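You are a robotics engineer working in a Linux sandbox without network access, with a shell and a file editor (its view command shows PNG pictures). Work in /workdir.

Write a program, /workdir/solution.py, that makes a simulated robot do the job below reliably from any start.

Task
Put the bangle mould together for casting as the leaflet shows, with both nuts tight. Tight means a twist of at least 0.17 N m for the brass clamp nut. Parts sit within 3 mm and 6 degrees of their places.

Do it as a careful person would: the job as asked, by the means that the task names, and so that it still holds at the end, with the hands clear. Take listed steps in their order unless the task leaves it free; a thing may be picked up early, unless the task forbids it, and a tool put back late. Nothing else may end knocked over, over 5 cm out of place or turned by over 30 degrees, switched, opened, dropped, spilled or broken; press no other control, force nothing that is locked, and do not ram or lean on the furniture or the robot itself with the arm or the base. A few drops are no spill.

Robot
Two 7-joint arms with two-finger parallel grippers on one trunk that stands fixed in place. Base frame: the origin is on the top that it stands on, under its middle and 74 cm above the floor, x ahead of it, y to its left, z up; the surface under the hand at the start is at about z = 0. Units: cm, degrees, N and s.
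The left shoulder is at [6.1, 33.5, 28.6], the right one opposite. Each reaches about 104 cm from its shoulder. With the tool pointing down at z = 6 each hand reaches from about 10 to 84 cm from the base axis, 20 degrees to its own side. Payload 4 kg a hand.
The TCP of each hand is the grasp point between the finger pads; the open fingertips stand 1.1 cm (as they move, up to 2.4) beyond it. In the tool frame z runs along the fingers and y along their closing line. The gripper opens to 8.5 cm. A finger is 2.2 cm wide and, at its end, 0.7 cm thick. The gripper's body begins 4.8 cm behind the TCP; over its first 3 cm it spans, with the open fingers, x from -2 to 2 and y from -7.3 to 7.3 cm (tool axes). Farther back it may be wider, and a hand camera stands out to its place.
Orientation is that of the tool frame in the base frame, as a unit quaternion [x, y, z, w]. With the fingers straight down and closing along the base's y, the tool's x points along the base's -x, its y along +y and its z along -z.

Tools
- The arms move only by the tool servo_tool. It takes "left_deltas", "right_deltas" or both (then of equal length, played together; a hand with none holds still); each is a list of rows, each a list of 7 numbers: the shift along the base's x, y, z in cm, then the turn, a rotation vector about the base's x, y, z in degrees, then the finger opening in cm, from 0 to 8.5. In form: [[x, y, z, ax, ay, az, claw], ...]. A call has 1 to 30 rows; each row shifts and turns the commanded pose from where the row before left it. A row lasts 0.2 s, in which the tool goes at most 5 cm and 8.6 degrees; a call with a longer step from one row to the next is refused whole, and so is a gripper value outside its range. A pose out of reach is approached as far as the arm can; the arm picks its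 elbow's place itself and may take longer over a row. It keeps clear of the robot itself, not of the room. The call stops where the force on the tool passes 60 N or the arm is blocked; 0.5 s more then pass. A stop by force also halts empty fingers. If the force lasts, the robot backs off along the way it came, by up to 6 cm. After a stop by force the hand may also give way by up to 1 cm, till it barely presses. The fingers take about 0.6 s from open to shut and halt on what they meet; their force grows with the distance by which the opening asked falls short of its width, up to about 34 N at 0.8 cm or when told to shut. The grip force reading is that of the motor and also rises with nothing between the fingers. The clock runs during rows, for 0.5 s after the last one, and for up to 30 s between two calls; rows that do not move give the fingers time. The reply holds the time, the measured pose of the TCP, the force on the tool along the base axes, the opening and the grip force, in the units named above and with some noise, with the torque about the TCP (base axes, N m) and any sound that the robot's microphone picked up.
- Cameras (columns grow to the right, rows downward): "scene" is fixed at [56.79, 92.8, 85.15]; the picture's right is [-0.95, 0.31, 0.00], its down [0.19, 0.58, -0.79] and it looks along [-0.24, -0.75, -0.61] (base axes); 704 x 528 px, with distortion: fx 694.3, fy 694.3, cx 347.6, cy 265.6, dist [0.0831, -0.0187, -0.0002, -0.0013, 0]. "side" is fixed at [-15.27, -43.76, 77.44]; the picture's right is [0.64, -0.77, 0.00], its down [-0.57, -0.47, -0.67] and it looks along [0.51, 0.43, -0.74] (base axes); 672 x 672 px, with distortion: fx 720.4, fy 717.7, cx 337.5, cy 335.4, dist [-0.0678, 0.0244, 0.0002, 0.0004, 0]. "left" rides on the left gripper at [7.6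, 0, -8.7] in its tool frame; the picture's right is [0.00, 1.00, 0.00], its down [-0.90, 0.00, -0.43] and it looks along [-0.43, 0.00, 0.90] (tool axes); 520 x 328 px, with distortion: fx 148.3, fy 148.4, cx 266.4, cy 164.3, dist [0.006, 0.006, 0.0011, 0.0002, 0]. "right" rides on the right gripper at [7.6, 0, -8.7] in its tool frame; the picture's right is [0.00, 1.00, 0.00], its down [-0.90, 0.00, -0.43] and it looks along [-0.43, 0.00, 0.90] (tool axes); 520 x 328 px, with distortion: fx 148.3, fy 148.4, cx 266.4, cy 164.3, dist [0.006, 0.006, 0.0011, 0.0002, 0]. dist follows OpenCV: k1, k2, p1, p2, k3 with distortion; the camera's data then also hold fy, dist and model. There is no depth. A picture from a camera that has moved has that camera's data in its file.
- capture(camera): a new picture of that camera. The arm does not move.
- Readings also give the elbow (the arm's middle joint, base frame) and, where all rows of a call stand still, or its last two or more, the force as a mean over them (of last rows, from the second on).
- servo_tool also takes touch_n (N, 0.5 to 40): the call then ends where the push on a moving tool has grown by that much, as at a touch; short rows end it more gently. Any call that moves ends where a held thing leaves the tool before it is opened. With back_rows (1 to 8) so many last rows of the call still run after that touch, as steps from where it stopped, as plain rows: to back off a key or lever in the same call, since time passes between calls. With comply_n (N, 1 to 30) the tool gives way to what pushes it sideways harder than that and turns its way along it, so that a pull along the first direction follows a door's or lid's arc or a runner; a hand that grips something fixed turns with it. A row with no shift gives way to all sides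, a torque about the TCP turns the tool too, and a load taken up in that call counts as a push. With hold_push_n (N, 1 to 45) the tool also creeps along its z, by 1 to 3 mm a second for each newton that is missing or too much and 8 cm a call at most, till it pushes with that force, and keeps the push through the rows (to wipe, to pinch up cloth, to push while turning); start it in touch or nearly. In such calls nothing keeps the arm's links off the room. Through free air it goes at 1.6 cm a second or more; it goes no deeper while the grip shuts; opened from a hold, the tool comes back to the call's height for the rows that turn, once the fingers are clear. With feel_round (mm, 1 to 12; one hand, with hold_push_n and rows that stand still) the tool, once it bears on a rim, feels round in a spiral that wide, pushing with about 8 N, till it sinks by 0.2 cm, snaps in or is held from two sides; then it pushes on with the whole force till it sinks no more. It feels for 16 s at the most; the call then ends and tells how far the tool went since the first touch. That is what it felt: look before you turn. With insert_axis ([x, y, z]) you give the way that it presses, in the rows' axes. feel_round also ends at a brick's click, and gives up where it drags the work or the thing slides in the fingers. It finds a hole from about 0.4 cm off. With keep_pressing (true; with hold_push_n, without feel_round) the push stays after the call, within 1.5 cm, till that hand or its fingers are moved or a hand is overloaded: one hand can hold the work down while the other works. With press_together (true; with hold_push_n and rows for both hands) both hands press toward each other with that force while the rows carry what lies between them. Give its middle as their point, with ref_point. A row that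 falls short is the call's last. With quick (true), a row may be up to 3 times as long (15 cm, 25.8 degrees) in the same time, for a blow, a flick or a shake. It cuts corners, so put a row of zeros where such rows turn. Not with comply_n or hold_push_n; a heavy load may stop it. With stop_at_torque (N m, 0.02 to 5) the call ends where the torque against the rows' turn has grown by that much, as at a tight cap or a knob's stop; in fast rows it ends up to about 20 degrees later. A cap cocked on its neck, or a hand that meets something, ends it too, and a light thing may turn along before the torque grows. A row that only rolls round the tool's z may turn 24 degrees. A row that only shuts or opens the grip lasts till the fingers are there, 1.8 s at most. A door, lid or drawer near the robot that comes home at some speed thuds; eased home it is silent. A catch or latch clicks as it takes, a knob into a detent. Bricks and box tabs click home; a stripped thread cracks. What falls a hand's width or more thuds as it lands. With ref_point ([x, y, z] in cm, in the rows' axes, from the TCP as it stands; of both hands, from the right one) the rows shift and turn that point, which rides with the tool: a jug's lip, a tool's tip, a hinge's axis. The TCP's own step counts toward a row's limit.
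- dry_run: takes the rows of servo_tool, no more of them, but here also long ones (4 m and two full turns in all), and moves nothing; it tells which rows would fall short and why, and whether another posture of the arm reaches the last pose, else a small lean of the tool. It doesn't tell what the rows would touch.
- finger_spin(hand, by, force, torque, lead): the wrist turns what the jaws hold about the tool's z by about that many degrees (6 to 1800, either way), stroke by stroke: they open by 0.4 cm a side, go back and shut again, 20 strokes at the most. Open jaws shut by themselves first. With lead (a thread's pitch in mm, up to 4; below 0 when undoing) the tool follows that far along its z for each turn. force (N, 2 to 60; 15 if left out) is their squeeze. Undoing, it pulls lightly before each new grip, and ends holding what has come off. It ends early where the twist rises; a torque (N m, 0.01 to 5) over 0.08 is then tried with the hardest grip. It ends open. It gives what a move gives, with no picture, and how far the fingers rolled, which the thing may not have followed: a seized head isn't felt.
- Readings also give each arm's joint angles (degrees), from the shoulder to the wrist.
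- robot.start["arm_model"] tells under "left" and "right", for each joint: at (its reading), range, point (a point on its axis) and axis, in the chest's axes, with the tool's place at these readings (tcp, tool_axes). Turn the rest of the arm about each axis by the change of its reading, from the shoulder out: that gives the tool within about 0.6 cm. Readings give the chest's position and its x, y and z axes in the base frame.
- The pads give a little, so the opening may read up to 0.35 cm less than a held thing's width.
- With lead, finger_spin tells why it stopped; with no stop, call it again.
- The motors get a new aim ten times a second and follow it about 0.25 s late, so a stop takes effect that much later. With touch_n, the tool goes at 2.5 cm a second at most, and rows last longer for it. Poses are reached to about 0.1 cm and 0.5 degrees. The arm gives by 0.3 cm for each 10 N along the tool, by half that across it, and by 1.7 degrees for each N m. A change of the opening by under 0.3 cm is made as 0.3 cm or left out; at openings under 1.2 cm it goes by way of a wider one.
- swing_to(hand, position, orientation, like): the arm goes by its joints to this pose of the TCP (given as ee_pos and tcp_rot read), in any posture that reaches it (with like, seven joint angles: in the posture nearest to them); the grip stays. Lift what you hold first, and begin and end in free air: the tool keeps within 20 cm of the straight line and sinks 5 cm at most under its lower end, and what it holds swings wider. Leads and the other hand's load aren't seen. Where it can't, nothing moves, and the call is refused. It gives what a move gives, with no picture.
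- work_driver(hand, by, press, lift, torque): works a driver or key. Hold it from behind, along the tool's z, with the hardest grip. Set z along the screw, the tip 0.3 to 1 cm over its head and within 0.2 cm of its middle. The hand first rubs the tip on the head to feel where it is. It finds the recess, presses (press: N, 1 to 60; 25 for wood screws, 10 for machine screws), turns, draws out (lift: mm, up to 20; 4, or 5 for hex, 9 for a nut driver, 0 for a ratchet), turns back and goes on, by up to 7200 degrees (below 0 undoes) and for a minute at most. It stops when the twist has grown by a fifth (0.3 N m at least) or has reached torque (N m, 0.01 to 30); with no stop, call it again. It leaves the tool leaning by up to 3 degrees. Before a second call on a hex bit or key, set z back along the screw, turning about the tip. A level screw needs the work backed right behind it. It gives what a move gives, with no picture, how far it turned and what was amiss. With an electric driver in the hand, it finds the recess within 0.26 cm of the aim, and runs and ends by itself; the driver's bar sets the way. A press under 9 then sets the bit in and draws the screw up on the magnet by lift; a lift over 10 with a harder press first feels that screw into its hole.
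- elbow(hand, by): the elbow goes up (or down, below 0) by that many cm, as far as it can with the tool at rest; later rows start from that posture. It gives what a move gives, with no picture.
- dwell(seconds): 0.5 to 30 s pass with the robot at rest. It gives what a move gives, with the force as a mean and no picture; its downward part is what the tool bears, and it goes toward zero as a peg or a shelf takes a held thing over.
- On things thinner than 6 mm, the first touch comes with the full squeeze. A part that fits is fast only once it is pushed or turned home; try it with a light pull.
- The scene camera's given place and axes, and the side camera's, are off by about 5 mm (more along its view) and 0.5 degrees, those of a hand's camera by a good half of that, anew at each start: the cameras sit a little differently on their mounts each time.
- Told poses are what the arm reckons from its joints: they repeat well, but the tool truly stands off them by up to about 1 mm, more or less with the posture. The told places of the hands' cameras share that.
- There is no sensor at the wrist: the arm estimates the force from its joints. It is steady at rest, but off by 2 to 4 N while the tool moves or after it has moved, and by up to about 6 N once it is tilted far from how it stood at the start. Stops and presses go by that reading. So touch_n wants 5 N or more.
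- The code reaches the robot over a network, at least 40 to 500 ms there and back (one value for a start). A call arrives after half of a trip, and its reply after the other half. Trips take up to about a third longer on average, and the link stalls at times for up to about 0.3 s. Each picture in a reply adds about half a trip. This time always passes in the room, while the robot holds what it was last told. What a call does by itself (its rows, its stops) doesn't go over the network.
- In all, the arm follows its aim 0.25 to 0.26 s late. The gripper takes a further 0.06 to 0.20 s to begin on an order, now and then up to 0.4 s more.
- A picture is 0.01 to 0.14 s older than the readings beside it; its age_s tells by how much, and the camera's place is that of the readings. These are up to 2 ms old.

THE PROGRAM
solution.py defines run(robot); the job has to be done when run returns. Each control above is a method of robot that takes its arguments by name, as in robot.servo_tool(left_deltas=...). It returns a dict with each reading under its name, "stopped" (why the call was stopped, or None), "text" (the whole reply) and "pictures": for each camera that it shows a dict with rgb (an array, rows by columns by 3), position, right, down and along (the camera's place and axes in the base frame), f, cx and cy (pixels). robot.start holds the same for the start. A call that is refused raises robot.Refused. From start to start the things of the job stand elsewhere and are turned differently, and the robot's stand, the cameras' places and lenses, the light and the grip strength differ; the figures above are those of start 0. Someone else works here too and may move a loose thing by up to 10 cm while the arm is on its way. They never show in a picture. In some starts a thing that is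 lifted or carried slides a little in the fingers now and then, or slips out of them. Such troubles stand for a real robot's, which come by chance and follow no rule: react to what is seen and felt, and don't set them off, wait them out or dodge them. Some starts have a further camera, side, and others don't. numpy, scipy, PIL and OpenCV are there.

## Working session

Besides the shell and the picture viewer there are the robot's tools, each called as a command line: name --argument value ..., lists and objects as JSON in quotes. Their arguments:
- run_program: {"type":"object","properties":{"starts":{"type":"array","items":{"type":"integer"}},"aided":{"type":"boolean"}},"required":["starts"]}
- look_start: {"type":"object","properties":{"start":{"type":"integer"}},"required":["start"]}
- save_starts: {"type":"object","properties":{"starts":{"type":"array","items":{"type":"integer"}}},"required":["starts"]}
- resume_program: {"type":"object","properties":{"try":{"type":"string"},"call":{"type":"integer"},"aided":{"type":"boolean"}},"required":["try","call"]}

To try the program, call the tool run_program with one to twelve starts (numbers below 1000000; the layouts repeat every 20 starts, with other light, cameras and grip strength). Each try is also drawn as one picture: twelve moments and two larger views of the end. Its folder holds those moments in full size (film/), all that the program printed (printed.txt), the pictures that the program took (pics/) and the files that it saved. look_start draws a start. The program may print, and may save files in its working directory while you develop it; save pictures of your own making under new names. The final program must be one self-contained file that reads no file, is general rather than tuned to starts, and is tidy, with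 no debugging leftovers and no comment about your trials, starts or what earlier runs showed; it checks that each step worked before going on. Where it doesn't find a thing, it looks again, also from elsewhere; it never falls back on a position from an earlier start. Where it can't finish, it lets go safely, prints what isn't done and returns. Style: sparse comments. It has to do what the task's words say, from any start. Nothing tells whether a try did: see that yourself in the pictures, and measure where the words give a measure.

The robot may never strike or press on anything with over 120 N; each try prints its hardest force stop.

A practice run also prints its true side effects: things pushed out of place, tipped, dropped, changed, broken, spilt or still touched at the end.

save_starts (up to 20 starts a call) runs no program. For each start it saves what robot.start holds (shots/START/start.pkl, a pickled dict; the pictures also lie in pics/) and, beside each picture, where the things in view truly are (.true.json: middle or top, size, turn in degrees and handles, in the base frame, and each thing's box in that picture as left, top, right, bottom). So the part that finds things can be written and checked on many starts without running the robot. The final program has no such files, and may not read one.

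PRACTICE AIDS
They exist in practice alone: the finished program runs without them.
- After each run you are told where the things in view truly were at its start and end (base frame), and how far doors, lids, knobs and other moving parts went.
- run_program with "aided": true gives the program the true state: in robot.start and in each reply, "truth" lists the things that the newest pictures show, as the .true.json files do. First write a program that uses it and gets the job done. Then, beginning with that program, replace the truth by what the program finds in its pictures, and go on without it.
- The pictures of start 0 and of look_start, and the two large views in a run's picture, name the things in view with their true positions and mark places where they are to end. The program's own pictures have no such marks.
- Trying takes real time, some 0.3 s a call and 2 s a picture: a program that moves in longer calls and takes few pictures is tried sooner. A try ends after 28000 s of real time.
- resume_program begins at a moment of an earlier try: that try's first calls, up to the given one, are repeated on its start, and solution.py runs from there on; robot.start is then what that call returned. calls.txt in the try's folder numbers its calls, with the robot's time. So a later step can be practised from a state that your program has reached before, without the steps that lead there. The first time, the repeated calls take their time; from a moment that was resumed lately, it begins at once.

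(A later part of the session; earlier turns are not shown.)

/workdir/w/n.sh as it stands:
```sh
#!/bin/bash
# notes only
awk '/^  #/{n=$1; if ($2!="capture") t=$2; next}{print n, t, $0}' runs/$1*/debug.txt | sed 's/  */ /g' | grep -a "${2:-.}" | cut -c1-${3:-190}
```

```bash
cd /workdir && cat > solution.py <<'EOF'
import numpy as np
def run(robot):
    def tell(tag):
        robot.capture(camera='right'); o = robot.dwell(seconds=.5)
        print(tag, [(t['centre'], t['yaw']) for t in o['truth'] if 'nut' in t['name'] or 'base' in t['name']], o['right_wrist_torque'], o['right_gripper_width'], o['right_grip_force'], o['right_ee_pos'], o['right_joint angles'][6])
    tell('start')
    robot.servo_tool(right_deltas=[[0,0,0,0,0,0,0]]*4); tell('shut')
    for k in range(8):
        robot.servo_tool(right_deltas=[[0,0,0,0,0,-1.5,0]]*2+[[0]*7]); tell(f'cw{3*k+3}')
    robot.servo_tool(right_deltas=[[0,0,0,0,0,0,3.8]]*4); tell('open')
    for tq in (0.2, 0.27):
        o = robot.finger_spin(hand='right', by=200, force=15, torque=tq, lead=1.0); print(o['text'][-110:].replace('\n', ' ')); tell('spun')
    robot.servo_tool(right_deltas=[[0,0,0,0,0,0,0]]*4); tell('shut')
    for k in range(10):
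        robot.servo_tool(right_deltas=[[0,0,0,0,0,1.5,0]]*2+[[0]*7]); tell(f'ccw{3*k+3}')
EOF
```

```text
(no output)
```

resume_program --try "020_start45" --call 329 --aided true

```text
start 45: the program ran to its end; ended at 1031 s after 71 calls; force stops 0; side effects: bm nut0 is still touched; picture: runs/021_start45/film.png
truly, at the start (base frame, cm): mould base plate middle [24.9, 7.3, 2.5], turned -123.0 degrees; mould core middle [18.5, 28.3, 3.2], turned 2.0 degrees; pink half shell middle [28.9, 35.6, 1.5], turned -84.0 degrees; pink half shell middle [30.0, 25.3, 1.5], turned 96.0 degrees; blue mould plate middle [29.8, -15.0, 1.6], turned -90.0 degrees; orange pouring cone middle [25.3, -29.7, 2.1], turned 40.0 degrees; green vent tube middle [28.5, -6.6, 2.5], turned 84.0 degrees; brass clamp nut middle [16.3, -5.8, 1.8], turned 48.0 degrees; brass clamp nut middle [30.9, -28.5, 1.3], turned 40.0 degrees; leaflet middle [51.6, 15.0, 13.3], turned -90.0 degrees; black felt tray middle [25.8, -15.0, 0.9], turned -90.0 degrees; grey felt tray middle [25.4, 30.0, 0.6], turned -84.0 degrees
truly, at the end (base frame, cm): mould base plate middle [24.9, 7.3, 2.5], turned -122.0 degrees; mould core middle [24.9, 7.3, 3.9], turned -43.0 degrees; pink half shell middle [23.3, 4.8, 2.2], turned -124.0 degrees; pink half shell middle [26.4, 9.9, 2.2], turned 56.0 degrees; blue mould plate middle [24.9, 7.3, 4.3], turned 58.0 degrees; orange pouring cone middle [25.3, -29.7, 2.1], turned 40.0 degrees; green vent tube middle [28.5, -6.6, 2.5], turned 84.0 degrees; brass clamp nut middle [27.5, 11.5, 5.3], turned 113.0 degrees; brass clamp nut middle [22.3, 3.2, 5.3], turned 39.0 degrees; grey felt tray middle [25.4, 30.0, 0.6], turned -84.0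 degrees; leaflet middle [51.6, 15.0, 13.3], turned -90.0 degrees; black felt tray middle [25.8, -15.0, 0.9], turned -90.0 degrees
.0), ([22.3, 3.2, 5.3], 39.0)] [-0.18, -0.37, 0.31] 2.42 20.0 [27.58, 11.47, 8.05] 66.2
cw24 [([24.9, 7.3, 2.5], -122.0), ([27.5, 11.5, 5.3], 111.0), ([22.3, 3.2, 5.3], 39.0)] [-0.09, -0.15, 0.41] 2.42 19.5 [27.6, 11.44, 8.05] 63.9
open [([24.9, 7.3, 2.5], -122.0), ([27.5, 11.5, 5.3], 111.0), ([22.3, 3.2, 5.3], 39.0)] [-0.09, -0.2, 0.23] 3.82 0.1 [27.6, 11.44, 8.05] 63.9
 0.01, 28.58] chest axes: [[1.0, 0.0, 0.0], [0.0, 1.0, 0.0], [0.0, 0.0, 1.0]] fingers rolled: 200.0 strokes: 3
spun [([24.9, 7.3, 2.5], -122.0), ([27.5, 11.5, 5.3], 111.0), ([22.3, 3.2, 5.3], 39.0)] [-0.03, -0.13, 0.03] 3.71 0.2 [27.64, 11.42, 8.02] -117.1
 0.01, 28.58] chest axes: [[1.0, 0.0, 0.0], [0.0, 1.0, 0.0], [0.0, 0.0, 1.0]] fingers rolled: 200.0 strokes: 3
spun [([24.9, 7.3, 2.5], -122.0), ([27.5, 11.5, 5.3], 110.0), ([22.3, 3.2, 5.3], 39.0)] [-0.01, -0.24, 0.16] 3.74 0.1 [27.63, 11.46, 7.99] -133.8
shut [([24.9, 7.3, 2.5], -122.0), ([27.5, 11.5, 5.3], 110.0), ([22.3, 3.2, 5.3], 39.0)] [0.19, 0.07, 0.14] 2.3 19.8 [27.56, 11.48, 7.98] -133.7
ccw3 [([24.9, 7.3, 2.5], -122.0), ([27.5, 11.5, 5.3], 111.0), ([22.3, 3.2, 5.3], 39.0)] [-0.05, -0.56, 0.0] 2.3 20.1 [27.57, 11.5, 7.98] -131.7
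ccw6 [([24.9, 7.3, 2.5], -122.0), ([27.5, 11.5, 5.3], 111.0), ([22.3, 3.2, 5.3], 39.0)] [-0.08, -0.47, -0.02] 2.38 19.5 [27.57, 11.48, 7.97] -129.2
ccw9 [([24.9, 7.3, 2.5], -122.0), ([27.5, 11.5, 5.3], 112.0), ([22.3, 3.2, 5.3], 39.0)] [-0.2, -0.19, -0.02] 2.42 19.6 [27.57, 11.45, 7.96] -126.8
ccw12 [([24.9, 7.3, 2.5], -122.0), ([27.5, 11.5, 5.3], 112.0), ([22.3, 3.2, 5.3], 39.0)] [-0.13, -0.47, 0.07] 2.46 20.3 [27.57, 11.45, 7.96] -124.6
ccw15 [([24.9, 7.3, 2.5], -122.0), ([27.5, 11.5, 5.3], 112.0), ([22.3, 3.2, 5.3], 39.0)] [-0.19, -0.54, 0.12] 2.46 20.2 [27.57, 11.5, 7.95] -122.1
ccw18 [([24.9, 7.3, 2.5], -122.0), ([27.5, 11.5, 5.3], 113.0), ([22.3, 3.2, 5.3], 39.0)] [-0.33, 0.06, 0.09] 2.5 20.0 [27.57, 11.47, 7.94] -119.9
ccw21 [([24.9, 7.3, 2.5], -122.0), ([27.5, 11.5, 5.3], 113.0), ([22.3, 3.2, 5.3], 39.0)] [-0.09, -0.31, 0.04] 2.5 20.4 [27.57, 11.46, 7.94] -117.7
ccw24 [([24.9, 7.3, 2.5], -122.0), ([27.5, 11.5, 5.3], 113.0), ([22.3, 3.2, 5.3], 39.0)] [-0.38, -0.14, 0.09] 2.5 20.0 [27.56, 11.46, 7.96] -115.0
ccw27 [([24.9, 7.3, 2.5], -122.0), ([27.5, 11.5, 5.3], 113.0), ([22.3, 3.2, 5.3], 39.0)] [-0.13, -0.36, 0.09] 2.5 19.4 [27.58, 11.44, 7.97] -112.5
ccw30 [([24.9, 7.3, 2.5], -122.0), ([27.5, 11.5, 5.3], 113.0), ([22.3, 3.2, 5.3], 39.0)] [-0.02, -0.22, 0.08] 2.5 19.8 [27.55, 11.48, 7.98] -109.8
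```

```bash
cd /workdir && head -11 runs/021_start45/printed.txt | cut -c1-200; w/n.sh 020_start45 "in hand" 10 >/dev/null; for r in 020_start4{4,5,6,7,9} 020_start51 019_start4{2,3} 019_start54; do echo -n "$r: "; grep -a "servo_tool" runs/$r/debug.txt | grep -ao " w [0-9.]* [0-9.]* J" | awk '$3>6{k=sprintf("%.1f",$2); s[k]+=$3; n[k]++} END{for(k in s) if(n[k]>4) printf "%s:%.0f ",k,s[k]/n[k]; print ""}'; done; grep -a -i "spin" runs/01[0-3]_start7/printed.txt | cut -c1-260 | head -30
```

```text
start [([24.9, 7.3, 2.5], -122.0), ([27.5, 11.5, 5.3], 112.0), ([22.3, 3.2, 5.3], 39.0)] [-0.15, -0.27, 0.4] 3.82 0.0 [27.59, 11.47, 8.06] 82.9
shut [([24.9, 7.3, 2.5], -122.0), ([27.5, 11.5, 5.3], 112.0), ([22.3, 3.2, 5.3], 39.0)] [-0.15, -0.32, 0.35] 2.5 19.6 [27.59, 11.47, 8.06] 82.8
cw3 [([24.9, 7.3, 2.5], -122.0), ([27.5, 11.5, 5.3], 112.0), ([22.3, 3.2, 5.3], 39.0)] [-0.23, -0.28, 0.22] 2.46 20.1 [27.6, 11.45, 8.06] 80.5
cw6 [([24.9, 7.3, 2.5], -122.0), ([27.5, 11.5, 5.3], 112.0), ([22.3, 3.2, 5.3], 39.0)] [-0.01, -0.31, 0.24] 2.42 19.5 [27.58, 11.47, 8.06] 78.1
cw9 [([24.9, 7.3, 2.5], -122.0), ([27.5, 11.5, 5.3], 112.0), ([22.3, 3.2, 5.3], 39.0)] [0.22, -0.31, 0.2] 2.42 19.0 [27.62, 11.44, 8.06] 75.7
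cw12 [([24.9, 7.3, 2.5], -122.0), ([27.5, 11.5, 5.3], 112.0), ([22.3, 3.2, 5.3], 39.0)] [-0.24, -0.43, 0.08] 2.3 20.2 [27.6, 11.45, 8.06] 73.3
cw15 [([24.9, 7.3, 2.5], -122.0), ([27.5, 11.5, 5.3], 112.0), ([22.3, 3.2, 5.3], 39.0)] [-0.1, -0.21, 0.25] 2.3 19.7 [27.61, 11.44, 8.06] 71.3
cw18 [([24.9, 7.3, 2.5], -122.0), ([27.5, 11.5, 5.3], 112.0), ([22.3, 3.2, 5.3], 39.0)] [-0.17, -0.2, 0.4] 2.38 19.6 [27.61, 11.44, 8.06] 68.7
cw21 [([24.9, 7.3, 2.5], -122.0), ([27.5, 11.5, 5.3], 112.0), ([22.3, 3.2, 5.3], 39.0)] [-0.18, -0.37, 0.31] 2.42 20.0 [27.58, 11.47, 8.05] 66.2
cw24 [([24.9, 7.3, 2.5], -122.0), ([27.5, 11.5, 5.3], 111.0), ([22.3, 3.2, 5.3], 39.0)] [-0.09, -0.15, 0.41] 2.42 19.5 [27.6, 11.44, 8.05] 63.9
open [([24.9, 7.3, 2.5], -122.0), ([27.5, 11.5, 5.3], 111.0), ([22.3, 3.2, 5.3], 39.0)] [-0.09, -0.2, 0.23] 3.82 0.1 [27.6, 11.44, 8.05] 63.9
020_start44: 1.6:23 
020_start45: 1.6:18 2.2:19 2.3:17 5.2:20 2.5:20 
020_start46: 1.1:35 1.6:34 2.2:34 5.2:38 3.0:30 2.5:38 
020_start47: 1.6:35 2.2:35 
020_start49: 1.1:21 1.6:23 2.2:21 2.4:23 5.2:23 3.0:19 2.5:23 
020_start51: 1.2:36 1.6:37 2.2:36 2.4:40 5.2:40 3.0:34 2.5:40 
019_start42: 1.2:36 1.6:38 2.2:38 2.3:39 2.4:40 5.2:40 3.0:34 2.5:40 
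019_start43: 2.9:19 1.2:19 1.6:19 2.2:19 2.3:18 5.2:20 2.5:20 
019_start54: 2.9:37 1.2:38 1.6:39 2.2:39 2.3:39 5.2:44 3.0:38 
runs/011_start7/printed.txt:  #2 359.1 finger_spin r {'by': 1800, 'force': 20, 'torque': 0.22, 'lead': 0.8} [36.13, 3.37, 8.39] F [0.6, -1.1, -0.1] T [0.33, 0.21, 0.03] w 3.81 0.0 J [80, 44, 48, 101, -40, 53, -171] fingers rolled: 980.0 strokes: 6
runs/011_start7/printed.txt:  #4 431.0 finger_spin r {'by': 1800, 'force': 20, 'torque': 0.22, 'lead': 0.8} [36.11, 3.36, 8.08] F [1.9, -2.3, -0.7] T [0.55, 0.21, 0.02] w 3.71 0.0 J [80, 44, 46, 101, -38, 52, -173] fingers rolled: 900.0 strokes: 6
runs/011_start7/printed.txt:  #6 469.5 finger_spin r {'by': 1800, 'force': 20, 'torque': 0.22, 'lead': 0.8} [36.12, 3.35, 7.9] F [1.7, -0.8, 0.1] T [0.29, 0.17, 0.25] w 3.53 0.0 J [66, 39, 22, 100, -18, 45, -101] fingers rolled: 310.0 strokes: 4 stopped: the t
runs/012_start7/printed.txt:  #5 363.6 finger_spin r {'by': 1800, 'force': 15, 'torque': 0.1, 'lead': 1.0} [36.15, 3.3, 8.22] F [0.4, -1.0, 0.8] T [0.39, -0.03, 0.04] w 3.71 0.1 J [77, 43, 43, 101, -37, 51, -162] fingers rolled: 1030.0 strokes: 6
runs/012_start7/printed.txt:  #8 434.4 finger_spin r {'by': 1800, 'force': 15, 'torque': 0.1, 'lead': 1.0} [36.1, 3.3, 7.91] F [1.4, -1.7, -0.2] T [0.3, 0.05, 0.16] w 3.53 0.0 J [79, 44, 45, 101, -39, 51, -172] fingers rolled: 910.0 strokes: 6
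runs/012_start7/printed.txt:  #11 470.1 finger_spin r {'by': 1800, 'force': 15, 'torque': 0.1, 'lead': 1.0} [36.21, 3.31, 7.84] F [1.0, -1.6, 0.6] T [0.33, 0.13, 0.03] w 3.53 0.1 J [54, 38, 5, 100, -4, 42, -53] fingers rolled: 193.0 strokes: 4 stopped: the twi
runs/012_start7/printed.txt:  #14 482.9 finger_spin r {'by': 90, 'force': 15, 'torque': 0.17, 'lead': 1.0} [36.2, 3.31, 7.83] F [1.1, -0.4, -0.3] T [0.28, 0.06, -0.2] w 3.53 0.1 J [55, 38, 7, 100, -6, 43, -60] fingers rolled: 2.0 strokes: 2 stopped: the twist 
runs/012_start7/printed.txt:  #17 496.0 finger_spin r {'by': 90, 'force': 15, 'torque': 0.25, 'lead': 1.0} [36.17, 3.31, 7.82] F [0.7, -1.6, -0.1] T [0.42, -0.12, 0.03] w 3.53 0.0 J [57, 38, 10, 100, -9, 43, -69] fingers rolled: 8.0 strokes: 2 stopped: the twi
runs/012_start7/printed.txt:  #20 508.6 finger_spin r {'by': 90, 'force': 15, 'torque': 0.32, 'lead': 1.0} [36.14, 3.3, 7.8] F [0.8, -0.5, -0.7] T [0.13, -0.1, -0.09] w 3.53 0.0 J [58, 38, 12, 100, -10, 43, -73] fingers rolled: 1.0 strokes: 2 stopped: the twis
runs/012_start7/printed.txt:  #23 521.2 finger_spin r {'by': 90, 'force': 15, 'torque': 0.4, 'lead': 1.0} [36.1, 3.33, 7.77] F [2.0, -1.2, -0.8] T [0.5, 0.45, -0.17] w 3.53 0.0 J [59, 38, 13, 100, -11, 43, -75] fingers rolled: 1.0 strokes: 2 stopped: the twist
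runs/012_start7/printed.txt:  #26 530.8 finger_spin r {'by': 90, 'force': 15, 'torque': 0.55, 'lead': 1.0} [36.16, 3.37, 7.77] F [1.8, -1.9, 0.2] T [0.31, 0.27, 0.1] w 3.53 0.1 J [74, 42, 37, 100, -32, 49, -146] fingers rolled: 90.0 strokes: 2
runs/012_start7/printed.txt:  #29 545.7 finger_spin r {'by': 90, 'force': 15, 'torque': 0.8, 'lead': 1.0} [36.19, 3.35, 7.82] F [-0.4, -0.7, -0.9] T [0.23, -0.12, 0.06] w 3.57 0.1 J [78, 44, 44, 100, -38, 52, -171] fingers rolled: 90.0 strokes: 2
runs/012_start7/printed.txt:  #32 567.9 finger_spin r {'by': 90, 'force': 15, 'torque': 1.2, 'lead': 1.0} [36.12, 3.31, 7.84] F [1.7, -1.1, -0.8] T [0.25, 0.14, -0.03] w 3.71 0.0 J [73, 42, 37, 100, -32, 49, -146] fingers rolled: 90.0 strokes: 2
```

```bash
cd /workdir; ls; ls src w runs | head -120; wc -l src/*; cat w/build.sh; cat src/a_motion.py
```

```text
__pycache__
pics
runs
shots
solution.py
src
start0
w
runs:
002_start14
003_start0
004_start0
005_start14
005_start3
006_start7
007_start7
008_start7
009_start7
010_start7
011_start7
012_start7
013_start7
014_start20
014_start21
014_start22
014_start23
014_start24
014_start25
014_start26
014_start27
014_start28
014_start29
015_start30
015_start31
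015_start32
015_start33
015_start34
015_start35
015_start36
015_start37
015_start38
015_start39
016_start40
017_start40
017_start41
017_start42
017_start45
018_start41
018_start42
018_start43
018_start44
018_start45
018_start49
018_start51
018_start54
019_start42
019_start43
019_start45
019_start49
019_start51
019_start54
020_start44
020_start45
020_start46
020_start47
020_start49
020_start51
021_start45

src:
a_motion.py
b_vision.py
c_parts.py
d_plan.py
e_find.py
f_job.py

w:
a.png
b.png
build.sh
c.png
col.pkl
dbg.py
ed.py
grab.py
head.py
layouts.pkl
m003.pkl
m_scene0.png
m_scene1.png
m_side0.png
m_side1.png
mont.py
n.sh
nospin.py
o1.txt
o2.txt
off.py
p.sh
replay.py
s.sh
st
st.py
states.pkl
t1.py
t10.py
t11.py
t12.py
t13.py
t14.py
t15.py
t16.py
t17.py
t18.py
t19.py
t2.py
t20.py
t21.py
t22.py
t23.py
t24.py
t25.py
t26.py
t27.py
t28.py
t29.py
t3.py
  196 src/a_motion.py
  240 src/b_vision.py
  156 src/c_parts.py
  164 src/d_plan.py
  166 src/e_find.py
  516 src/f_job.py
 1438 total
#!/bin/bash
# build.sh [extra files...]  : development build
cat src/a_motion.py src/b_vision.py src/c_parts.py src/d_plan.py src/e_find.py src/f_job.py "$@" w/dbg.py > solution.py
python -m py_compile solution.py
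import contextlib
import copy
import itertools

import cv2
import numpy as np
from scipy.ndimage import gaussian_filter1d
from scipy.spatial.transform import Rotation as Rot

UP = np.array([0.0, 0.0, 1.0])


class Trouble(Exception):
    """A step did not work out."""


class Refusal(Trouble):
    """A move could not be made, and no harm is done."""


# ---------------------------------------------------------------- geometry

def wrap(angle):
    return (angle + 180.0) % 360.0 - 180.0


def unit(v):
    return v / np.maximum(np.linalg.norm(v, axis=-1, keepdims=True), 1e-9)


def heading(angle):
    return np.array([np.cos(np.radians(angle)), np.sin(np.radians(angle)), 0.0])


def bearing(v):
    return np.degrees(np.arctan2(v[1], v[0]))


def turn(vector):
    return Rot.from_rotvec(np.radians(vector)).as_matrix()


def frame(yaw, lean):
    """Tool axes: fingers down, camera looking along yaw, tips swung that way by lean."""
    cy, sy, cl, sl = (f(np.radians(a)) for a in (yaw, lean) for f in (np.cos, np.sin))
    x = np.stack([-cy * cl, -sy * cl, -sl], -1)
    y = np.stack([-sy, cy, 0 * cy], -1)
    z = np.stack([cy * sl, sy * sl, -cl], -1)
    return np.stack([x, y, z], -1)


def tip_reach(opening):
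    """How far the fingertips stand beyond the TCP."""
    return np.sqrt(5.72 ** 2 - (opening / 2 - 0.55) ** 2) - 3.26


def strain(joints):
    """How awkward rows of joint angles are; inf past the safe limits or with the wrist turned over."""
    used = abs(joints) / [150, 110, 165, 142, 150, 112, 162]
    cost = (used ** 8).sum(1) + abs(joints[:, 2]) / 25 + abs(joints[:, 4]) / 90
    over = (joints[:, 5] < 0) & (abs(joints[:, 4]) > 70)
    return np.where((used.max(1) > 1) | (joints[:, 3] < 30) | over, np.inf, cost)


def raised(pose, by):
    return np.asarray(pose, float) + [0, 0, by, 0, 0]


# ---------------------------------------------------------------- arms

class Arm:
    """One arm. A pose is (x, y, z, yaw, lean)."""

    def __init__(self, robot, side):
        self.robot, self.side = robot, side
        self.sign = 1 if side == 'left' else -1
        model, chest = robot.start['arm_model'][side], np.array(robot.start['chest position'])
        self.zero = np.array(model['at'])
        self.points, self.axes = np.array(model['point']) + chest, unit(np.array(model['axis']))
        self.tcp = np.array(model['tcp']) + chest
        self.tool = Rot.from_matrix(np.array(model['tool_axes']).T).as_matrix()
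        self.shoulder = self.points[0] * [1, 1, 0]
        self.claw, self.load = 8.5, None
        self.mount, self.calibrated = np.zeros(6), False
        self.read(robot.start)
        self.aim = self.pose

    def read(self, reply):
        def get(name):
            return np.array(reply[f'{self.side}_{name}'], float)
        self.p, self.R = get('ee_pos'), Rot.from_quat(get('tcp_rot')).as_matrix()
        self.joints, self.force, self.torque = get('joint angles'), get('contact_force'), get('wrist_torque')
        self.opening, self.squeeze = float(get('gripper_width')), float(get('grip_force'))
        yaw = wrap(bearing(self.R[:, 1]) - 90)
        lean = np.degrees(np.arctan2(self.R[:, 2] @ heading(yaw), -self.R[2, 2]))
        self.pose = np.r_[self.p, yaw, lean]
        return reply

    def chain(self, joints):
        """TCP, tool axes, joint points and joint axes for rows of joint angles."""
        R, t = np.tile(np.eye(3), (len(joints), 1, 1)), np.zeros((len(joints), 3))
        points, axes = [], []
        for point, axis, change in zip(self.points, self.axes, (joints - self.zero).T):
            points.append(R @ point + t)
            axes.append(R @ axis)
            R = R @ turn(change[:, None] * axis)
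            t = points[-1] - R @ point
        return R @ self.tcp + t, R @ self.tool, np.stack(points, 1), np.stack(axes, 1)

    def advance(self, joints, poses, free=1.0):
        """One least-motion step of the joints toward the poses, as the arm itself takes it."""
        p, R, points, axes = self.chain(joints)
        wanted = frame(poses[:, 3], poses[:, 4])
        error = np.c_[poses[:, :3] - p, 30 * Rot.from_matrix(wanted @ R.transpose(0, 2, 1)).as_rotvec()]
        J = np.concatenate([np.cross(axes, p[:, None] - points), 30 * axes], 2) * np.reshape(free, (-1, 1))
        step = np.degrees(J @ np.linalg.solve(J.transpose(0, 2, 1) @ J + np.eye(6), error[..., None]))[..., 0]
        return joints + step / np.maximum(1, abs(step).max(1, keepdims=True) / 25)

    def reach(self, poses, joints):
        """Joint angles for the poses, near the given ones and with the same swivel of the elbow."""
        poses = np.atleast_2d(poses)
        joints = np.broadcast_to(joints, (len(poses), 7))
        for _ in range(16):
            joints = self.advance(joints, poses, [1, 1, 0, 1, 1, 1, 1])
        p, R = self.chain(joints)[:2]
        miss = abs(p - poses[:, :3]).max(1) + 30 * abs(R - frame(poses[:, 3], poses[:, 4])).max((1, 2))
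        return np.where(miss[:, None] < 0.3, wrap(joints), 180.0)

    def postures(self, poses):
        """Six postures for each pose: three swivels of the elbow and the wrist either way round."""
        poses = np.repeat(poses, 3, 0)
        toward = bearing((poses[:, :3] - 31 * frame(poses[:, 3], poses[:, 4])[:, :, 2] - self.shoulder).T)
        joints = np.tile([[0.0, 20, swivel, 115, 0, 45, 0] for swivel in (0, 25, -25)], (len(poses) // 3, 1))
        joints[:, 0], joints[:, 6] = -self.sign * toward, 180 - self.sign * (poses[:, 3] - toward)
        joints = self.reach(poses, joints)
        return np.stack([joints, wrap(joints * [1, 1, 1, 1, 1, -1, 1] + [0, 0, 0, 0, 180, 0, 180])], 1).reshape(-1, 7)

    def call(self, control, **arguments):
        """Use a control of the robot; gives the reason if it was stopped."""
        try:
            return self.read(getattr(self.robot, control)(**arguments))['stopped']
        except self.robot.Refused as refusal:
            raise Refusal(f'the {self.side} arm refused: {refusal}') from None

    def halt(self, why):
        self.aim = self.pose
        raise Trouble(f'the {self.side} arm: {why}')

    def swing(self, pose, joints):
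        orientation = Rot.from_matrix(frame(pose[3], pose[4])).as_quat().tolist()
        stopped = self.call('swing_to', hand=self.side, position=pose[:3].tolist(), orientation=orientation,
                            like=joints.tolist())
        if stopped or np.linalg.norm(self.p - pose[:3]) > 1:
            self.halt(stopped or 'fell short')
        self.aim = np.array(pose, float)

    def play(self, rows, **options):
        """Run the rows; tells whether they ended at a touch."""
        for first in range(0, len(rows), 30):
            chunk = np.array(rows[first:first + 30], float).tolist()
            stopped = self.call('servo_tool', **{f'{self.side}_deltas': chunk}, **options)
            if stopped and (not options or 'measured' in stopped):
                self.halt(stopped)
            if stopped:
                return True
        return False

    def still(self, count):
        return [[0, 0, 0, 0, 0, 0, self.claw]] * count

    def go(self, pose, step=3.5, **options):
        """Go straight from the commanded pose to this one; tells whether that ended at a touch."""
        span = np.r_[pose[:3] - self.aim[:3], wrap(pose[3:] - self.aim[3:])]
        count = int(max(np.linalg.norm(span[:3]) / step, np.linalg.norm(span[3:]) / 7)) + 1
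        frames = frame(*np.linspace(self.aim[3:], self.aim[3:] + span[3:], count + 1).T)
        frames[0] = self.R if self.aim is self.pose else frames[0]
        turns = Rot.from_matrix(frames[1:] @ frames[:-1].transpose(0, 2, 1)).as_rotvec(degrees=True)
        if self.play([[*span[:3] / count, *by, self.claw] for by in turns] + self.still(1), **options):
            self.aim = self.aim + span * ((self.p - self.aim[:3]) @ span[:3]) / max(span[:3] @ span[:3], 1e-6)
            return True
        if np.linalg.norm(self.p - pose[:3]) > 0.8:
            self.halt('fell short')
        self.aim = np.array(pose, float)
        return False

    def lower(self, pose, step):
        """Go down to the pose, or till something bears the tool; gives the height left to go."""
        touched, left = self.go(pose, step, touch_n=7), self.p[2] - pose[2]
        return max(0.01, left) if touched or left > 0.2 else 0.0

    def grip(self, opening):
        self.claw = float(np.clip(opening, 0, 8.5))
        self.play(self.still(3))

    def holds(self, width):
        return self.squeeze > 6 and -0.4 < self.opening - width < 0.6
```

```bash
cd /workdir; cat src/b_vision.py src/c_parts.py
```

```text
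# ---------------------------------------------------------------- cameras

CAMERA_AT = np.array([7.62, 0.0, -8.65])
CAMERA_AXES = turn([0, -25.5, 0]) @ turn([0, 0, 90])


def box(xs, ys, zs):
    return np.array([(x, y, z) for x in xs for y in ys for z in zs], float)


class View:
    """A picture of a hand camera, with the tool's pose when it was taken."""

    def __init__(self, arm, picture):
        self.arm, self.tool_p, self.opening = arm, arm.p, arm.opening
        told = np.array([picture[k] for k in ('right', 'down', 'along')], float).T
        self.tool_R = Rot.from_matrix(told @ CAMERA_AXES.T).as_matrix()
        self.rgb = np.asarray(picture['rgb'], np.float32)
        self.focal = np.array([picture['f'], picture.get('fy', picture['f'])], float)
        self.centre = np.array([picture['cx'], picture['cy']], float)
        self.dist = np.array(picture.get('dist', np.zeros(5)), float)
        self.clear = ~self.hand()
        logs = np.log(cv2.GaussianBlur(self.rgb, (0, 0), 0.7) + 4)
        tint = logs[..., ::2] - logs[..., 1:2]
        palm = self.paint([self.tool_p + box((-2, 2), (-3, 3), (-8, -5.5)) @ self.tool_R.T])
        self.red, self.blue = (tint - np.median(tint[palm], 0)).transpose(2, 0, 1)
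        self.light = self.rgb.min(2) / np.percentile(self.rgb.min(2)[self.clear], 80)

    def camera(self, mount=None):
        mount = self.arm.mount if mount is None else mount
        return (self.tool_p + self.tool_R @ (CAMERA_AT + mount[:3]), self.tool_R @ turn(mount[3:]) @ CAMERA_AXES)

    def project(self, points, mount=None):
        eye, axes = self.camera(mount)
        local = (points - eye) @ axes
        flat = np.clip(local[..., :2] / np.maximum(local[..., 2:], 0.01), -4, 4)
        x, y, (k1, k2, p1, p2, k3) = flat[..., 0], flat[..., 1], self.dist
        r = x * x + y * y
        return self.centre + self.focal * np.stack([x * k + 2 * p1 * x * y + p2 * (r + 2 * x * x),
                                                    y * k + 2 * p2 * x * y + p1 * (r + 2 * y * y)], -1)

    def at_height(self, pixels, z):
        flat = cv2.undistortPoints(((np.reshape(pixels, (-1, 1, 2)) - self.centre) / self.focal),
                                   np.eye(3), self.dist)[:, 0]
        eye, axes = self.camera()
        rays = np.c_[flat, np.ones(len(flat))] @ axes.T
        return eye + rays * ((z - eye[2]) / np.minimum(rays[:, 2], -0.01))[:, None]

    def paint(self, hulls, grow=0):
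        mask = np.zeros(self.rgb.shape[:2], np.uint8)
        for hull in hulls:
            pixels = np.round(self.project(hull) * 8).astype(np.int32)
            cv2.fillConvexPoly(mask, cv2.convexHull(pixels), 1, shift=3)
        return cv2.dilate(mask, cv2.getStructuringElement(cv2.MORPH_ELLIPSE, (2 * grow + 1,) * 2)) > 0

    def without(self, parts):
        """This view, less what the parts cover."""
        view = copy.copy(self)
        view.clear = self.clear & ~self.paint([hull for part in parts for hull in part.hulls()], 2)
        return view

    def stencil(self, kind):
        """This view with white where the picture has that kind of part's colour, and black elsewhere."""
        view = copy.copy(self)
        view.mask = cv2.morphologyEx(kind.colour(self).astype(np.uint8), cv2.MORPH_OPEN, np.ones((3, 3))) > 0
        view.rgb = view.mask[..., None] * np.float32([255, 200, 0])
        return view

    def hand(self):
        """Where the gripper covers the picture."""
        half, tip = self.opening / 2, tip_reach(self.opening)
        hulls = [box((-2, 2), (-4, 4), (-8, -4.9))]
        for s in (-1, 1):
            hulls += [np.r_[box((-1.1, 1.1), (s * half, s * (half + 0.7)), (tip,)),
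                            box((-1.1, 1.1), (s * half, s * (half + 1.45)), (tip - 0.8, tip - 3.8))],
                      np.r_[box((-1.4, 1.4), (s * half, s * (half + 2.4)), (tip - 3.9,)),
                            box((-2, 2), (s * 0.5, s * 7.3), (-7.5,))]]
        hulls = [self.tool_p + hull @ self.tool_R.T for hull in hulls]
        return self.paint(hulls, 2 if self.arm.calibrated else 14)

    def sample(self, image, pixels):
        pixels = np.asarray(pixels, np.float32)
        grid = pixels.reshape(-1, 1, 2) if pixels.ndim == 2 else pixels
        values = cv2.remap(image.astype(np.float32), grid, None, cv2.INTER_LINEAR)
        return values.reshape(pixels.shape[:-1] + image.shape[2:])

    def edges(self, points, tangents, reach, channels):
        """The picture's edges next to the projected points: places, normals and which were found."""
        pixels = self.project(points)
        along = unit(self.project(points + 0.01 * tangents) - pixels)
        normals = along[:, ::-1] * [1, -1]
        offsets = np.arange(-reach - 2, reach + 2.01, 0.25)
        lines = pixels[:, None] + normals[:, None] * offsets[:, None]
        profile = np.mean([self.sample(self.rgb, lines + k * along[:, None]) for k in (-0.7, 0, 0.7)], 0)
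        slope = 4 * np.linalg.norm(gaussian_filter1d(profile @ channels.T, 2.5, axis=1, order=1), axis=2)
        open_ = self.sample(self.clear, lines) > 0.99
        peak = (slope >= np.roll(slope, 1, 1)) & (slope > np.roll(slope, -1, 1)) & (abs(offsets) <= reach) & open_
        row, best = np.arange(len(pixels)), (peak * slope * np.exp(-(offsets / reach) ** 2)).argmax(1)
        before, top, after = slope[row, best - 1], slope[row, best], slope[row, best + 1]
        shift = offsets[best] + 0.125 * (before - after) / np.minimum(before - 2 * top + after, -1e-6)
        seen = self.sample(self.clear, pixels) > 0.99
        return pixels + normals * shift[:, None], normals, seen & peak[row, best] & (top > 4), seen


# ---------------------------------------------------------------- shapes

def line(a, b, trim=0.25):
    a, b = np.array(a, float), np.array(b, float)
    length = np.linalg.norm(b - a)
    steps = np.linspace(trim, length - trim, max(2, int(length / 0.35)))
    return a + unit(b - a) * steps[:, None], np.tile(unit(b - a), (len(steps), 1))


def arc(centre, radius, count, start=0, end=360):
    angles = np.radians(start + (end - start) * (np.arange(count) + 0.5) / count)
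    c, s = np.cos(angles), np.sin(angles)
    return centre + radius * np.c_[c, s, 0 * c], np.c_[-s, c, 0 * c]


def joined(curves):
    return tuple(np.concatenate(part) for part in zip(*curves))


def rectangle(a, b, z):
    corners = [(a, -b, z), (a, b, z), (-a, b, z), (-a, -b, z)]
    return [line(corners[i - 1], corners[i], 0.4) for i in range(4)]


class Flat:
    """A part that is known by the edges of its top face."""

    def __init__(self, curves, channels=np.eye(3)):
        self.points, self.tangents = joined(curves)
        self.channels = np.array(channels, float)

    def outline(self, eye):
        return self.points, self.tangents


class Turned:
    """A part that is round about its z, from (radius, z) pairs; rings are edges on top faces."""

    def __init__(self, profile, rings=(), channels=np.eye(3)):
        self.channels = np.array(channels, float)
        self.radii, self.levels = np.array(profile, float).T
        self.rings, self.height = rings, self.levels[-1]

    def covers(self, eye, points, before=False):
        """Whether the sight lines through the points meet the part."""
        rays = unit(points - eye)
        span = np.hypot(self.height, 2 * self.radii.max())
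        depth = np.linspace(-span, -0.15 if before else span, 160)
        path = points[:, None] + rays[:, None] * depth[:, None]
        radius = np.interp(path[..., 2], self.levels, self.radii, left=-1, right=-1)
        return (np.hypot(path[..., 0], path[..., 1]) < radius).any(1)

    def outline(self, eye):
        curves = [arc([0, 0, z], r, int(14 + 14 * r)) for r, z in zip(self.radii, self.levels)]
        for r0, z0, r1, z1 in zip(self.radii, self.levels, self.radii[1:], self.levels[1:]):
            if z1 - z0 > 0.3:
                cosine = (r0 + (r1 - r0) * (eye[2] - z0) / (z1 - z0)) / max(np.hypot(*eye[:2]), 1e-6)
                for side in (-1, 1) if abs(cosine) < 0.98 else ():
                    out = heading(bearing(eye) + side * np.degrees(np.arccos(cosine)))
                    a, b = r0 * out + z0 * UP, r1 * out + z1 * UP
                    steps = np.linspace(0.15, 0.85, int((z1 - z0) / 0.2) + 1)[:, None]
                    curves.append((a + (b - a) * steps, np.tile(unit(b - a), (len(steps), 1))))
        points, tangents = joined(curves)
        across = 0.05 * unit(np.cross(tangents, points - eye))
        keep = ~(self.covers(eye, points + across) & self.covers(eye, points - across))
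        curves = [(points[keep], tangents[keep])]
        for r, z in self.rings:
            if unit(eye - z * UP)[2] > 0.45:
                points, tangents = arc([0, 0, z], r, int(14 + 14 * r))
                keep = ~self.covers(eye, points + 0.02 * UP, before=True)
                curves.append((points[keep], tangents[keep]))
        return joined(curves)


class Body:
    """A shape at a pose, with the freedom (cm, degrees, along the given axes) that a fit leaves it."""

    def __init__(self, shape, p, R, freedom=(2, 2, 0, 0, 0, 20), axes=None):
        self.shape, self.p, self.R = shape, np.array(p, float), np.array(R, float)
        self.freedom, self.axes = np.array(freedom, float), np.eye(3) if axes is None else axes
        self.pivot, self.match, self.seen = np.zeros(3), 0.0, 0.0

    @property
    def yaw(self):
        return bearing(self.R[:, 0])

    def at(self, point):
        return self.p + np.asarray(point, float) @ self.R.T

    def moved(self, change):
        R = turn(self.axes @ change[3:]) @ self.R
        return self.at(self.pivot) + self.axes @ change[:3] - R @ self.pivot, R


def fit(bodies, views, reaches=(6, 4, 3, 2, 2), calibrate=False):
    """Shift the bodies (and the camera's mount) till their edges lie on those of the pictures."""
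    arm = views[0].arm
    spread = np.concatenate([b.freedom for b in bodies] + [np.array([1, 1, 1, 0.5, 0.5, 0.5]) * calibrate])
    free, state, mount = np.flatnonzero(spread), np.zeros(len(spread)), arm.mount

    def misses(state, k, view, points, targets, normals):
        p, R = bodies[k].moved(state[6 * k:6 * k + 6])
        seen_from = view.arm.mount if view.arm is not arm else mount + state[-6:]
        return ((view.project(p + points @ R.T, seen_from) - targets) * normals).sum(1)

    for reach in reaches:
        pairs, totals = [], np.zeros((len(bodies), 2))
        for k, body in enumerate(bodies):
            p, R = body.moved(state[6 * k:6 * k + 6])
            for view in views:
                points, tangents = body.shape.outline((view.camera()[0] - p) @ R)
                targets, normals, found, seen = view.edges(p + points @ R.T, tangents @ R.T, reach, body.shape.channels)
                totals[k] += seen.sum(), len(seen)
                if found.any():
                    pairs.append((k, view, points[found], targets[found], normals[found]))
        slopes = []
        for pair in pairs:
            base, slope = misses(state, *pair), np.zeros((len(pair[2]), len(state)))
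            for i in free[(free // 6 == pair[0]) | (free >= len(state) - 6)]:
                slope[:, i] = (misses(state + 1e-3 * np.eye(len(state))[i], *pair) - base) / 1e-3
            slopes.append(slope[:, free])
        for _ in range(4 if pairs else 0):
            miss, slope = np.concatenate([misses(state, *pair) for pair in pairs]), np.concatenate(slopes)
            weight = 2 / (1 + (miss / max(0.35, reach / 5)) ** 2)
            state[free] -= np.linalg.solve(slope.T @ (slope * weight[:, None]) + np.diag(spread[free] ** -2.0),
                                           slope.T @ (weight * miss) + state[free] / spread[free] ** 2)
        arm.mount = mount + state[-6:]
    hits = np.zeros(len(bodies))
    for pair in pairs:
        hits[pair[0]] += np.exp(-0.5 * (misses(state, *pair) / 0.6) ** 2).sum()
    for k, body in enumerate(bodies):
        body.p, body.R = body.moved(state[6 * k:6 * k + 6])
        body.match, body.seen = hits[k] / max(totals[k, 0], 8), totals[k, 0] / totals[k, 1]


# ---------------------------------------------------------------- the parts, each with its origin at its foot

STUD, STUD_TOP, BASE_TOP, PLATE_TOP = 4.9, 5.0, 1.2, 4.0
VENT_PORT, CONE_PORT = np.array([0, -3.43, 0.8]), np.array([0, 3.45, 0.8])


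def drum(radius, low, high, x=0.0):
    levels = np.linspace(low, high, int((high - low) / 0.8) + 2)
    return np.concatenate([arc([x, 0, z], radius, int(6 + 6 * radius))[0] for z in levels])


def slab(corners, low, high):
    edge = joined([line([*a, 0], [*b, 0], 0) for a, b in zip(corners, corners[1:] + corners[:1])])[0][::2]
    edge = np.r_[edge, np.c_[corners, np.zeros(len(corners))]]
    return np.r_[edge + low * UP, edge + high * UP]


def block(x0, x1, y0, y1, low, high):
    return slab([(x0, y0), (x1, y0), (x1, y1), (x0, y1)], low, high)


class Kind:
    """A kind of part: its colour, its edges, its bulk as convex pieces, and where and how deep the fingers take it."""

    def __init__(self, name, colour, shape, bulk, hold=(0, 0, 0), width=0.0, depth=0.0):
        self.name, self.colour, self.shape, self.bulk = name, colour, shape, bulk
        self.points = np.concatenate(bulk)
        self.middle, self.big = self.points.mean(0), np.ptp(self.points[:, 1]) > 5
        self.hold, self.width, self.depth = np.array(hold, float), width, depth
        self.round, self.opening = isinstance(shape, Turned), width + 1.2


SHELL_SIDE = [(0, 3.77), (0, 4.7), (4.4, 4.7), (5.8, 3.3), (5.8, 0)]

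BASE = Kind('base', lambda v: (v.blue > -0.06) & (abs(v.red) < 0.15),
            Flat(rectangle(7, 5.2, 1.05), channels=[[1, 0, -1]]),
            [block(-7, 7, -5.2, 5.2, 0, BASE_TOP)] + [drum(0.25, BASE_TOP, STUD_TOP, s * STUD) for s in (-1, 1)])
CORE = Kind('core', lambda v: (v.light > 1) & (v.blue > -0.12) & (abs(v.red) < 0.1),
            Turned([(3.12, 0), (3.12, 2), (0.76, 2.001), (0.76, 5.15), (0.65, 5.3)], [(3.12, 2)]),
            [np.r_[drum(3.15, 0, 2), drum(2, 2, 2)], drum(0.78, 2, 5.3)], (0, 0, 5.3), 1.55, 2.4)
SHELL = Kind('half shell', lambda v: (v.red > 0.1) & (v.blue > -0.03),
             Flat([line((a[0], s * a[1], 2), (b[0], s * b[1], 2)) for s in (-1, 1)
                   for a, b in zip(SHELL_SIDE, SHELL_SIDE[1:])]
                  + [arc([0, 0, 2], 3.77, 30, -86, 86), arc([STUD, 0, 2], 0.3, 10)]),
             [slab([(x, s * y) for x, y in piece], 0, 2) for s in (-1, 1)
              for piece in ([(0, 3.77), (0, 4.7), (4.4, 4.7), (2.3, 3)], [(2.3, 3), (4.4, 4.7), (5.8, 3.3), (5.8, 0), (3.77, 0)])],
             (4.7, 0, 2), 2.2, 1.15)
PLATE = Kind('plate', lambda v: (v.red < -0.15) & (v.blue > 0.17),
             Flat(rectangle(5.8, 4.7, 0.8) + [arc([x, y, 0.8], r, 10) for x, y, r in (
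                 (0, 0, 0.8), (STUD, 0, 0.3), (-STUD, 0, 0.3), (0, CONE_PORT[1], 0.36), (0, VENT_PORT[1], 0.22))]),
             [block(-5.8, 5.8, -4.7, 4.7, 0, 0.8)] + [block(x - 0.3, x + 0.3, -2.3, 2.3, 0.8, 2.2) for x in (-2.2, 2.2)],
             (0, 0, 2.2), 5.0, 1.1)
NUT = Kind('nut', lambda v: (v.blue < -0.6) & (v.red > -0.1) & (v.red < 0.15 - 0.27 * v.blue),
           Turned([(0.77, 0), (0.77, 1.38), (1.18, 1.4), (1.18, 2.5), (1.08, 2.6)], [(0.3, 2.6)]),
           [drum(0.77, 0, 1.4), drum(1.18, 1.4, 2.6)], (0, 0, 2.6), 2.36, 1.0)
VENT = Kind('vent tube', lambda v: (v.red < -0.25) & (v.blue < -0.05),
            Turned([(0.2, 0), (0.24, 0.05), (0.24, 0.72), (0.6, 0.721), (0.6, 4)]),
            [drum(0.24, 0, 0.72), drum(0.6, 0.72, 4)], (0, 0, 4), 1.2, 1.7)
CONE = Kind('pouring cone', lambda v: (v.blue < -0.2) & (v.red > 0.42) & (v.red > 0.2 - 0.27 * v.blue),
            Turned([(0.36, 0), (0.41, 0.07), (0.41, 0.74), (0.76, 0.741), (0.76, 2), (1.51, 3.25), (1.51, 4.2)],
                   [(1.3, 4.2)]),
            [drum(0.41, 0, 0.74), drum(0.76, 0.74, 2), np.r_[drum(0.76, 2, 2), drum(1.51, 3.25, 4.2)]],
            (0, 0, 4.2), 3.02, 1.4)


class Part(Body):
    def __init__(self, kind, p, R):
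        super().__init__(kind.shape, p, R)
        self.kind, self.fitted, self.shifted = kind, kind is BASE, False

    @property
    def level(self):
        return self.R[2, 2] > 0.9999

    @property
    def upright(self):
        return self.R[2, 2] > 0.9

    @property
    def middle(self):
        return self.at(self.kind.middle)

    @property
    def heights(self):
        return self.at(self.kind.points)[:, 2]

    def hulls(self):
        return [self.at(piece) for piece in self.kind.bulk]

    def handle(self):
        """The point at which the part is taken, and how far below it the fingertips go."""
        if self.upright or not self.kind.round:
            return self.at(self.kind.hold), self.kind.depth
        point = self.at(self.kind.hold - self.kind.depth / 2 * UP)
        return point, min(1.1, point[2] - self.heights.min() - 0.15)

    def grips(self, yaws, lean):
        """Tool poses that take the part between the ends of the pads."""
        point, depth = self.handle()
        R, side = frame(yaws, 0 * yaws + lean), 1.0 if lean > 0 else -1.0
        inward = side * frame(yaws, 0 * yaws)[:, :, 0] * max(0.0, 1.1 - 1.5 * np.sin(np.radians(abs(lean))))
        corner = point - depth * UP + inward
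        return np.c_[corner - R @ [1.1 * side, 0, tip_reach(self.kind.width)], yaws, 0 * yaws + lean]


class Load:
    """A part as the jaws hold and square it: its pose in the tool's axes."""

    def __init__(self, part, tool_p, tool_R):
        self.part, self.kind, self.seen, self.sure = part, part.kind, None, part.level
        self.upright, self.origin = part.upright or self.kind.big, np.r_[part.middle[:2], part.heights.min()]
        self.pinch = self.kind.hold - self.kind.depth / 2 * UP
        R = tool_R.T @ part.R
        axis, across = unit(R[:, 2] * [1, 0, 1]), np.array([0, 1.0 if R[1, 0] > 0 else -1.0, 0])
        self.R = np.c_[across, np.cross(axis, across), axis]
        self.p = (part.at(self.pinch) - tool_p) @ tool_R * [1, 0, 1] - self.R @ self.pinch

    @property
    def points(self):
        return self.p + self.kind.points @ self.R.T

    @property
    def lean(self):
        """The tool's lean at which the part stands upright."""
        return np.degrees(np.arctan2(-self.R[0, 2], -self.R[2, 2]))

    def follow(self, tool_p, tool_R):
        self.part.p, self.part.R = tool_p + tool_R @ self.p, tool_R @ self.R

    def yaw_for(self, part_yaw):
        return part_yaw - 90 * self.R[1, 0]

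    def over(self, place, yaws):
        """Tool poses that stand the part at the place."""
        yaws = np.atleast_1d(yaws)
        leans = np.full(len(yaws), self.lean)
        return np.c_[place - frame(yaws, leans) @ self.p, yaws, leans]

    def laid(self, spot, yaws):
        """Tool poses that put the part down at the spot: upright if it is big or was so, or else on its side."""
        leans = np.full(len(yaws), self.lean if self.upright else self.lean - 90 * np.sign(self.lean))
        points = self.points @ frame(yaws, leans).transpose(0, 2, 1)
        return np.c_[spot[:2] - points.mean(1)[:, :2], spot[2] - points[..., 2].min(1), yaws, leans]


def hand_boxes(opening):
    """Lower and upper corners of boxes round one half of the hand, in its own axes; the pads come first."""
    half, tip = opening / 2, tip_reach(opening)
    return np.array([[(-1.1, half, tip - 0.8), (1.1, half + 1, tip)],
                     [(-1.1, half, tip - 3.8), (1.1, half + 1.45, tip - 0.8)],
                     [(-1.9, half, -4.8), (1.9, half + 2.6, tip - 3.8)],
                     [(-2, -1, -8.5), (2, 7.3, -3.5)],
                     [(6.8, -1, -12), (10.2, 2, -8.5)],
                     [(-5.8, -1, -19), (8.2, 5, -8.5)]])
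```

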